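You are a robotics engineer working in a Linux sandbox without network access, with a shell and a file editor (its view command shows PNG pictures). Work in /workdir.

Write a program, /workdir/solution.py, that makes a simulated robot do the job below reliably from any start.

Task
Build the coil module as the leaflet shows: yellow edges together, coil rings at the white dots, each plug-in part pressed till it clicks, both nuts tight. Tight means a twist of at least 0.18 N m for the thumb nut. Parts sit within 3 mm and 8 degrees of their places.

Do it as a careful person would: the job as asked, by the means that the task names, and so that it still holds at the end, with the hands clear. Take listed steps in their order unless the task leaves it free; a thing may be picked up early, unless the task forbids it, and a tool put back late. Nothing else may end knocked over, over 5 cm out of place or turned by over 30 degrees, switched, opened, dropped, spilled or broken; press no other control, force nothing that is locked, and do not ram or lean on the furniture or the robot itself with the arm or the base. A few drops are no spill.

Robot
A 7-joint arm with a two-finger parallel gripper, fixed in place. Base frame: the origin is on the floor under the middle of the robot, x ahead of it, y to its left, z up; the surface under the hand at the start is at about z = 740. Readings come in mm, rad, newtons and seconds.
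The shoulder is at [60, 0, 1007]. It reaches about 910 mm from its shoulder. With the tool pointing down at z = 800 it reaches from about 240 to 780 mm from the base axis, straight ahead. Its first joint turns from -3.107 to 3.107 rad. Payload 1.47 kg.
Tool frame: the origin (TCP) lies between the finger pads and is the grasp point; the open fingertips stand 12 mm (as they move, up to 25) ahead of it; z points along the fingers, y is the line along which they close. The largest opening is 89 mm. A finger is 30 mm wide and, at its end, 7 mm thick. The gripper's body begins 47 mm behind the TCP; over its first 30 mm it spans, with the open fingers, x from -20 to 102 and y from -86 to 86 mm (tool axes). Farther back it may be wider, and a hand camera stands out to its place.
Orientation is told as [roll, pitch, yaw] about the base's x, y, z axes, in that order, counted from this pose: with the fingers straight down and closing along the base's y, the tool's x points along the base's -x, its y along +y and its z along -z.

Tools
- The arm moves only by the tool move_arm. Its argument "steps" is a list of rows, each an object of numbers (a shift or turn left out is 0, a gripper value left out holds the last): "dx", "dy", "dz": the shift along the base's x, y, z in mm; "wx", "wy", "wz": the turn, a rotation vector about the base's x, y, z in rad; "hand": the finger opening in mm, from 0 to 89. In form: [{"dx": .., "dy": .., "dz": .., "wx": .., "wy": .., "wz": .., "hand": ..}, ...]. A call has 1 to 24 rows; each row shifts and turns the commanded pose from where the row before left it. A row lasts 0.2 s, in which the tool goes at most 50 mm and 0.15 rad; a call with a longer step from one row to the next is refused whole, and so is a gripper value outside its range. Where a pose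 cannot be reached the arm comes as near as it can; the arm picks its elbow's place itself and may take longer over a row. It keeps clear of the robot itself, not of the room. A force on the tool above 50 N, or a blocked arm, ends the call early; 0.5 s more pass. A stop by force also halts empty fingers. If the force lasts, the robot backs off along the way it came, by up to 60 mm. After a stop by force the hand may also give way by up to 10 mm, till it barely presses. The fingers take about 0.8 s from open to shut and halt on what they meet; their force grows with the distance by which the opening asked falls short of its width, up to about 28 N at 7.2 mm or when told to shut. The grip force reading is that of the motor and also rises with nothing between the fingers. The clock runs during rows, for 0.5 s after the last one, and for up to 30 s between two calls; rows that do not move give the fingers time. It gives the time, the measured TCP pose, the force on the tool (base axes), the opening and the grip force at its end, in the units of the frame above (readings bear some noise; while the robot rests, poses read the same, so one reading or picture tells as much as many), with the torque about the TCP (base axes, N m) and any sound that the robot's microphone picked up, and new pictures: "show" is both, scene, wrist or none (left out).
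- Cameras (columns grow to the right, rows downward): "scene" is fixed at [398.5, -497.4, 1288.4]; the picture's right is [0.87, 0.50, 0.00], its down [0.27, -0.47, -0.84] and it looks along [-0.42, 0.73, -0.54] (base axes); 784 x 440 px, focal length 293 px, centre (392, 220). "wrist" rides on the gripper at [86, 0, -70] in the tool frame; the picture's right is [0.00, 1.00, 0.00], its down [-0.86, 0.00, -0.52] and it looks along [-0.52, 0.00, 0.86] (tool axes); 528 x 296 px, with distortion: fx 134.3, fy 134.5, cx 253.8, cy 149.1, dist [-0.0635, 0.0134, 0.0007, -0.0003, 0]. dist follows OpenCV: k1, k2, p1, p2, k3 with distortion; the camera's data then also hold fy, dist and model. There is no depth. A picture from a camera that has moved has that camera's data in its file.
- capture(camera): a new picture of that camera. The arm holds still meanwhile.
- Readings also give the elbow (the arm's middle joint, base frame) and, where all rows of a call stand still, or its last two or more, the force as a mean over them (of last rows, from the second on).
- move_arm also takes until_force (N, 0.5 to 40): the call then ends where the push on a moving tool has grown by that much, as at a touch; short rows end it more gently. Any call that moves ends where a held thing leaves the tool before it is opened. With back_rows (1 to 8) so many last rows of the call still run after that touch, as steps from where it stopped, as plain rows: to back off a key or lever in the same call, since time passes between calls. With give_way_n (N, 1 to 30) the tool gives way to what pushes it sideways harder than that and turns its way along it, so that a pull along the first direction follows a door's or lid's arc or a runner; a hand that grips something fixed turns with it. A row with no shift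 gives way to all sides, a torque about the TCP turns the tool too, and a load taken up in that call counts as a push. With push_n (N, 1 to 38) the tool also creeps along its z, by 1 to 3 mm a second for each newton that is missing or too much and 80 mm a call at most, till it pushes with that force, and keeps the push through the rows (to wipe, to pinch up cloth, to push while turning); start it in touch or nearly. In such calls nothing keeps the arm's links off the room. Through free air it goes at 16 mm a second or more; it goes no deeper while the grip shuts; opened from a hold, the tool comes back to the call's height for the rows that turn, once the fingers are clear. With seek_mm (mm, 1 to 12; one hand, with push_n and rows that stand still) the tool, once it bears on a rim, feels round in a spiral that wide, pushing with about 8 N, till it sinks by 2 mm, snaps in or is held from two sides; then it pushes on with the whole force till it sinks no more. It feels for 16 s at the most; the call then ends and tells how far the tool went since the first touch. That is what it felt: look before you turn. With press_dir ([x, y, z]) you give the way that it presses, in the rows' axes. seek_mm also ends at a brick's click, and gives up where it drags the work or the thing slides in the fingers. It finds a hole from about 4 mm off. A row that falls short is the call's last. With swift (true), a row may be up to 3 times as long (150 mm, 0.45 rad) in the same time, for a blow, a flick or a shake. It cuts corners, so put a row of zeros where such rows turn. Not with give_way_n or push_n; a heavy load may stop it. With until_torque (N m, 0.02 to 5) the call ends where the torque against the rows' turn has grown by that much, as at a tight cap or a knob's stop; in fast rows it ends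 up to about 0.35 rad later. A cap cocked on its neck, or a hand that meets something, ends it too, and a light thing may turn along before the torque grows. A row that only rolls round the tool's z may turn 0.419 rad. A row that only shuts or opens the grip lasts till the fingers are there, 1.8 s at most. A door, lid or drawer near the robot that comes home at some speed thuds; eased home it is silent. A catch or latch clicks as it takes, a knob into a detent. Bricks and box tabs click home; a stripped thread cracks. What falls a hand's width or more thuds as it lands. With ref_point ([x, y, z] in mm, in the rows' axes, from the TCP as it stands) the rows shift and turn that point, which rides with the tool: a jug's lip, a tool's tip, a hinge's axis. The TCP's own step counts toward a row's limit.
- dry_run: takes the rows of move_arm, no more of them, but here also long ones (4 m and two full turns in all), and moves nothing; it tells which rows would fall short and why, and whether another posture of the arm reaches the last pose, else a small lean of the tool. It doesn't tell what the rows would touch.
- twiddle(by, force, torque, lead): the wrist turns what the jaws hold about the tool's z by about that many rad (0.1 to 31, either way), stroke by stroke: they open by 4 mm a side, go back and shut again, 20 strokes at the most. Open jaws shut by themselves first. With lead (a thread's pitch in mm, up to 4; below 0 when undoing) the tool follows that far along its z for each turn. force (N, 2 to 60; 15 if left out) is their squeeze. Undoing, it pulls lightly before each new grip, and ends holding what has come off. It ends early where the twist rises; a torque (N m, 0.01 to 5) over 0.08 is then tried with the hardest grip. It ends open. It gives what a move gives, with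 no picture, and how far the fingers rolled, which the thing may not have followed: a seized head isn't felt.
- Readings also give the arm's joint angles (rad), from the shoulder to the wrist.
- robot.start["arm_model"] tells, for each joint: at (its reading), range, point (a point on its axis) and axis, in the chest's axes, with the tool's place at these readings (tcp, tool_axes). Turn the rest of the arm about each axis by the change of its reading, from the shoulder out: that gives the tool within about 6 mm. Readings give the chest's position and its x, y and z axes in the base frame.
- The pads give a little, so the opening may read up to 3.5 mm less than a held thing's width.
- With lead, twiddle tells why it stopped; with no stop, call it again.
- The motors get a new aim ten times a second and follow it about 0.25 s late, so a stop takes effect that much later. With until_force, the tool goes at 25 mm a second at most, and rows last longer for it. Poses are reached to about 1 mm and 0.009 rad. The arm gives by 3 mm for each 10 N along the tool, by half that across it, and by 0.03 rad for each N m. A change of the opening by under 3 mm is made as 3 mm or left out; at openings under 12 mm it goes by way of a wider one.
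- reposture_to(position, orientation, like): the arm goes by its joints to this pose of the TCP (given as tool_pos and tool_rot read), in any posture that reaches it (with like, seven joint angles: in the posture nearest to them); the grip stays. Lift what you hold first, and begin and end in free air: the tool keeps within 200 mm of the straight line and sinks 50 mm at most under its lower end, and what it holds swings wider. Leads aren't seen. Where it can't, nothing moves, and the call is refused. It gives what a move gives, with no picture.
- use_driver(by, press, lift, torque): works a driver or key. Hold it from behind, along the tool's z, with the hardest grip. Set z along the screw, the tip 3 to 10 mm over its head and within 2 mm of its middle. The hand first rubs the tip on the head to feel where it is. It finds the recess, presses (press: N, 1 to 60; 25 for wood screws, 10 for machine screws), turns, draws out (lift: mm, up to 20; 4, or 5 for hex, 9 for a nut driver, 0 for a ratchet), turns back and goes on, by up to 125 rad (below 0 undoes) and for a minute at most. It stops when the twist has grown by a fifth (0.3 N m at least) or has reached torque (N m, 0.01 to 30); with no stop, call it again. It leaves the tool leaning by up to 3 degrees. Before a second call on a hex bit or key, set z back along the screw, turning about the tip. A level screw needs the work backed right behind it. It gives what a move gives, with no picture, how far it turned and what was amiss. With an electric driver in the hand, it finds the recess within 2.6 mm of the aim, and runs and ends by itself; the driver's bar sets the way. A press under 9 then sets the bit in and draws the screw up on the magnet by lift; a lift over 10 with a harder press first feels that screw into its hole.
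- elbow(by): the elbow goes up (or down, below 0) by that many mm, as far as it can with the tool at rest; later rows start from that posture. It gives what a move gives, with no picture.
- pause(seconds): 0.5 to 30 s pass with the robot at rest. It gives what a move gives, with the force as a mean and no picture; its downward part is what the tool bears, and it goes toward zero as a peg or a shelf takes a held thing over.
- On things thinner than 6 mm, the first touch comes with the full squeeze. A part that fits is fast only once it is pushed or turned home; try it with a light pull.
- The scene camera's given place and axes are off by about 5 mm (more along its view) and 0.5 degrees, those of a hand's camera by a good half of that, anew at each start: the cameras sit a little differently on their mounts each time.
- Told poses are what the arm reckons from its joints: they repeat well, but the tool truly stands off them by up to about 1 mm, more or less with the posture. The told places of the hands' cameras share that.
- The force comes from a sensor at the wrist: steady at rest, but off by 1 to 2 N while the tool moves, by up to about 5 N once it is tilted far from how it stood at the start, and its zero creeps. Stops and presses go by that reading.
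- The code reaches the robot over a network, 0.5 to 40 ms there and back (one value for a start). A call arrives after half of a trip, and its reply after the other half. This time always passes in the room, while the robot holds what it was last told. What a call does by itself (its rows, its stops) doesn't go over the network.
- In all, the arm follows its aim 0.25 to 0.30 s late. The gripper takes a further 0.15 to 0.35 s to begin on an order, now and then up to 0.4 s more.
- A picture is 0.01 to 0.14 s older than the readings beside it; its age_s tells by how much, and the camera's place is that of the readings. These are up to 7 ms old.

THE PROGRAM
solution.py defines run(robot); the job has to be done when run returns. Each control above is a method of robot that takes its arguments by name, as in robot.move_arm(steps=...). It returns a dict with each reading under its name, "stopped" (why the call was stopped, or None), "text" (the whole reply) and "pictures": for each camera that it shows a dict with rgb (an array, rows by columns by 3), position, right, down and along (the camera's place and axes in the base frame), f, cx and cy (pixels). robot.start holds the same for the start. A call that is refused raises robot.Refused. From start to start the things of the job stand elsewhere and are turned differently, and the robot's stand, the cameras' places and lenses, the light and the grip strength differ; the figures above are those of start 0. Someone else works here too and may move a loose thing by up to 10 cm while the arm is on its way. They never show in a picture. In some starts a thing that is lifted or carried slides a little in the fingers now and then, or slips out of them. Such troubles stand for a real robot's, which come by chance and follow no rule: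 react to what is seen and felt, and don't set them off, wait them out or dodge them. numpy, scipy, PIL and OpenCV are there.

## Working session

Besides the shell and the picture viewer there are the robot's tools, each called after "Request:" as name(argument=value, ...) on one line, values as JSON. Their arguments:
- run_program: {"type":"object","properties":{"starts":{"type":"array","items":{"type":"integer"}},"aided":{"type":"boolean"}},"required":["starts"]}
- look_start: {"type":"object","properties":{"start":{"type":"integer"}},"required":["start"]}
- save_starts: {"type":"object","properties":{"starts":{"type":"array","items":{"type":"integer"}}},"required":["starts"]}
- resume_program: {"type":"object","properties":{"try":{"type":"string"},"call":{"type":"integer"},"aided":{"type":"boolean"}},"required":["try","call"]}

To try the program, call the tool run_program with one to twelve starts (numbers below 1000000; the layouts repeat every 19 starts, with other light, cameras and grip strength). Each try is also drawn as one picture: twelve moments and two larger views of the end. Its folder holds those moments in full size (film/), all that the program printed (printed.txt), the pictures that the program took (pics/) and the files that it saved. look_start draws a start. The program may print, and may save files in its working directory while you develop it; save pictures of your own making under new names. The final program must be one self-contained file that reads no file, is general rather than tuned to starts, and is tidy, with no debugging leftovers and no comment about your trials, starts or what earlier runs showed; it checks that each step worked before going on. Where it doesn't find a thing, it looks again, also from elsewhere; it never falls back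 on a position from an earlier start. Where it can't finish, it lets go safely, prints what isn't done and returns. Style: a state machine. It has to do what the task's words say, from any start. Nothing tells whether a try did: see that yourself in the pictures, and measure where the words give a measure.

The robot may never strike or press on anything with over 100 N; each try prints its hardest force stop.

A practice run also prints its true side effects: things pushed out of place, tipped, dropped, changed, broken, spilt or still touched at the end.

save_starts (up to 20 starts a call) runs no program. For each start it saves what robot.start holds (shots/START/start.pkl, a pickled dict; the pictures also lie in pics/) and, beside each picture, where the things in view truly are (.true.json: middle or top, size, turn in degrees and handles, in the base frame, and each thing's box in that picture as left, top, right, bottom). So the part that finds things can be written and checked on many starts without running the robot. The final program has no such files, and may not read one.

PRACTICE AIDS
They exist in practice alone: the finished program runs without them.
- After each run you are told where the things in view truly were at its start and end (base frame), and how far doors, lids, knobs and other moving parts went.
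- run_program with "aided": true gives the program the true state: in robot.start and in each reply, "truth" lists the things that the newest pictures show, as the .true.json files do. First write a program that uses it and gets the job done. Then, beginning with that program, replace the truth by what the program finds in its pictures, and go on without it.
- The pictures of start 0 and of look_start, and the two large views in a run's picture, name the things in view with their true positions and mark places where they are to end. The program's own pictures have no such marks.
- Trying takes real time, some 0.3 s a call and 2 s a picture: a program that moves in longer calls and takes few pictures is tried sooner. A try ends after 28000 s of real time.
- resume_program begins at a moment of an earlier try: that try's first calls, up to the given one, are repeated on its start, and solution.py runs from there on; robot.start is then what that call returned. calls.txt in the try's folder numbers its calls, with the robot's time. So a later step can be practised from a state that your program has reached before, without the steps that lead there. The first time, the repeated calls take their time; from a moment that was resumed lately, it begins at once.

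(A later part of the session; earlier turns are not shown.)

View /workdir/v/a1.png

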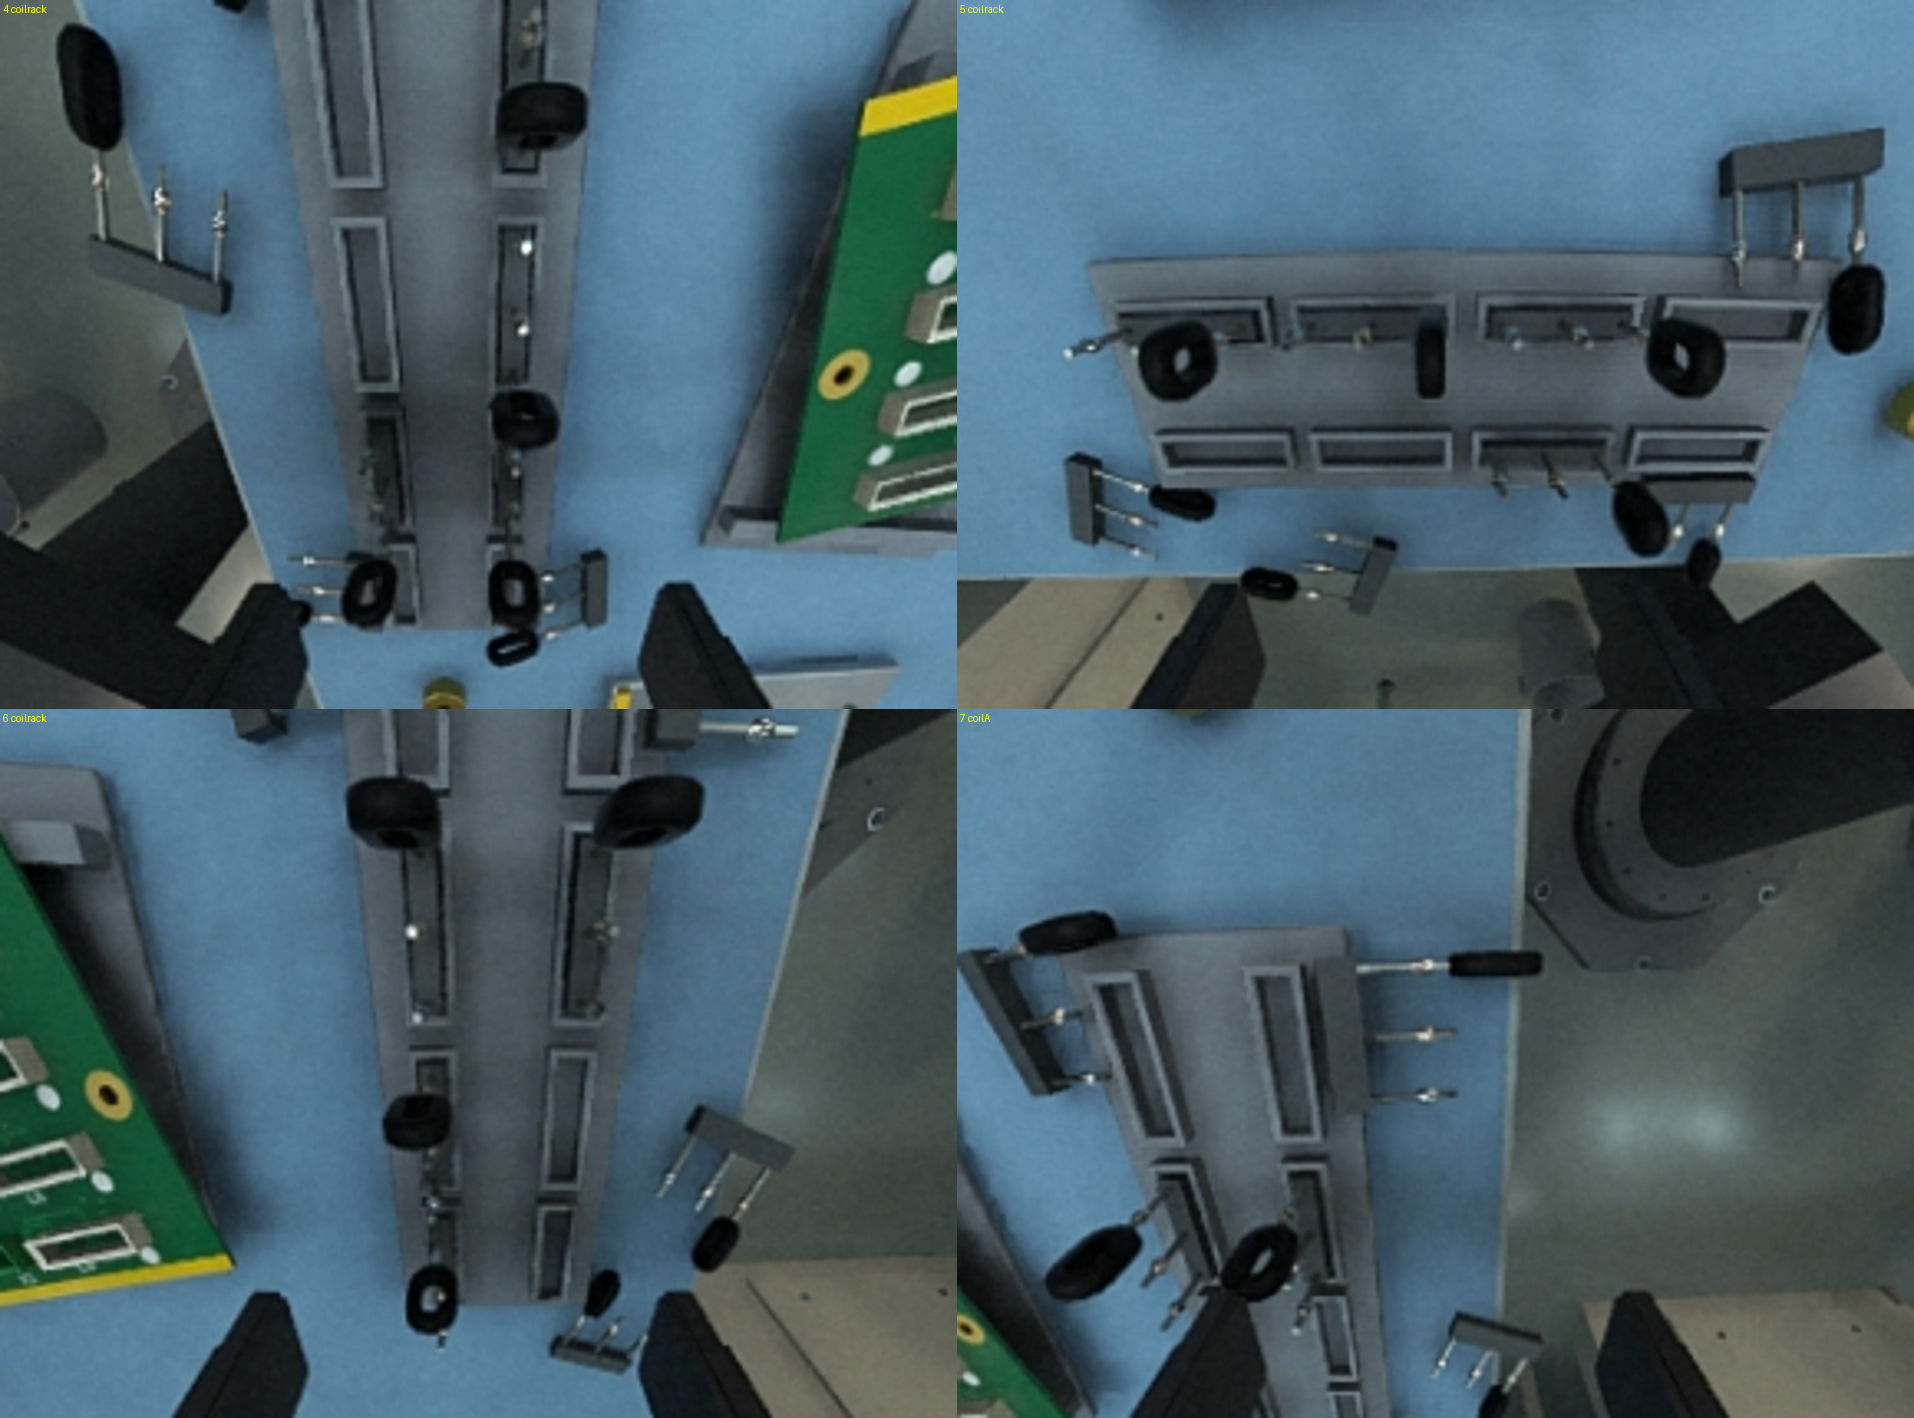

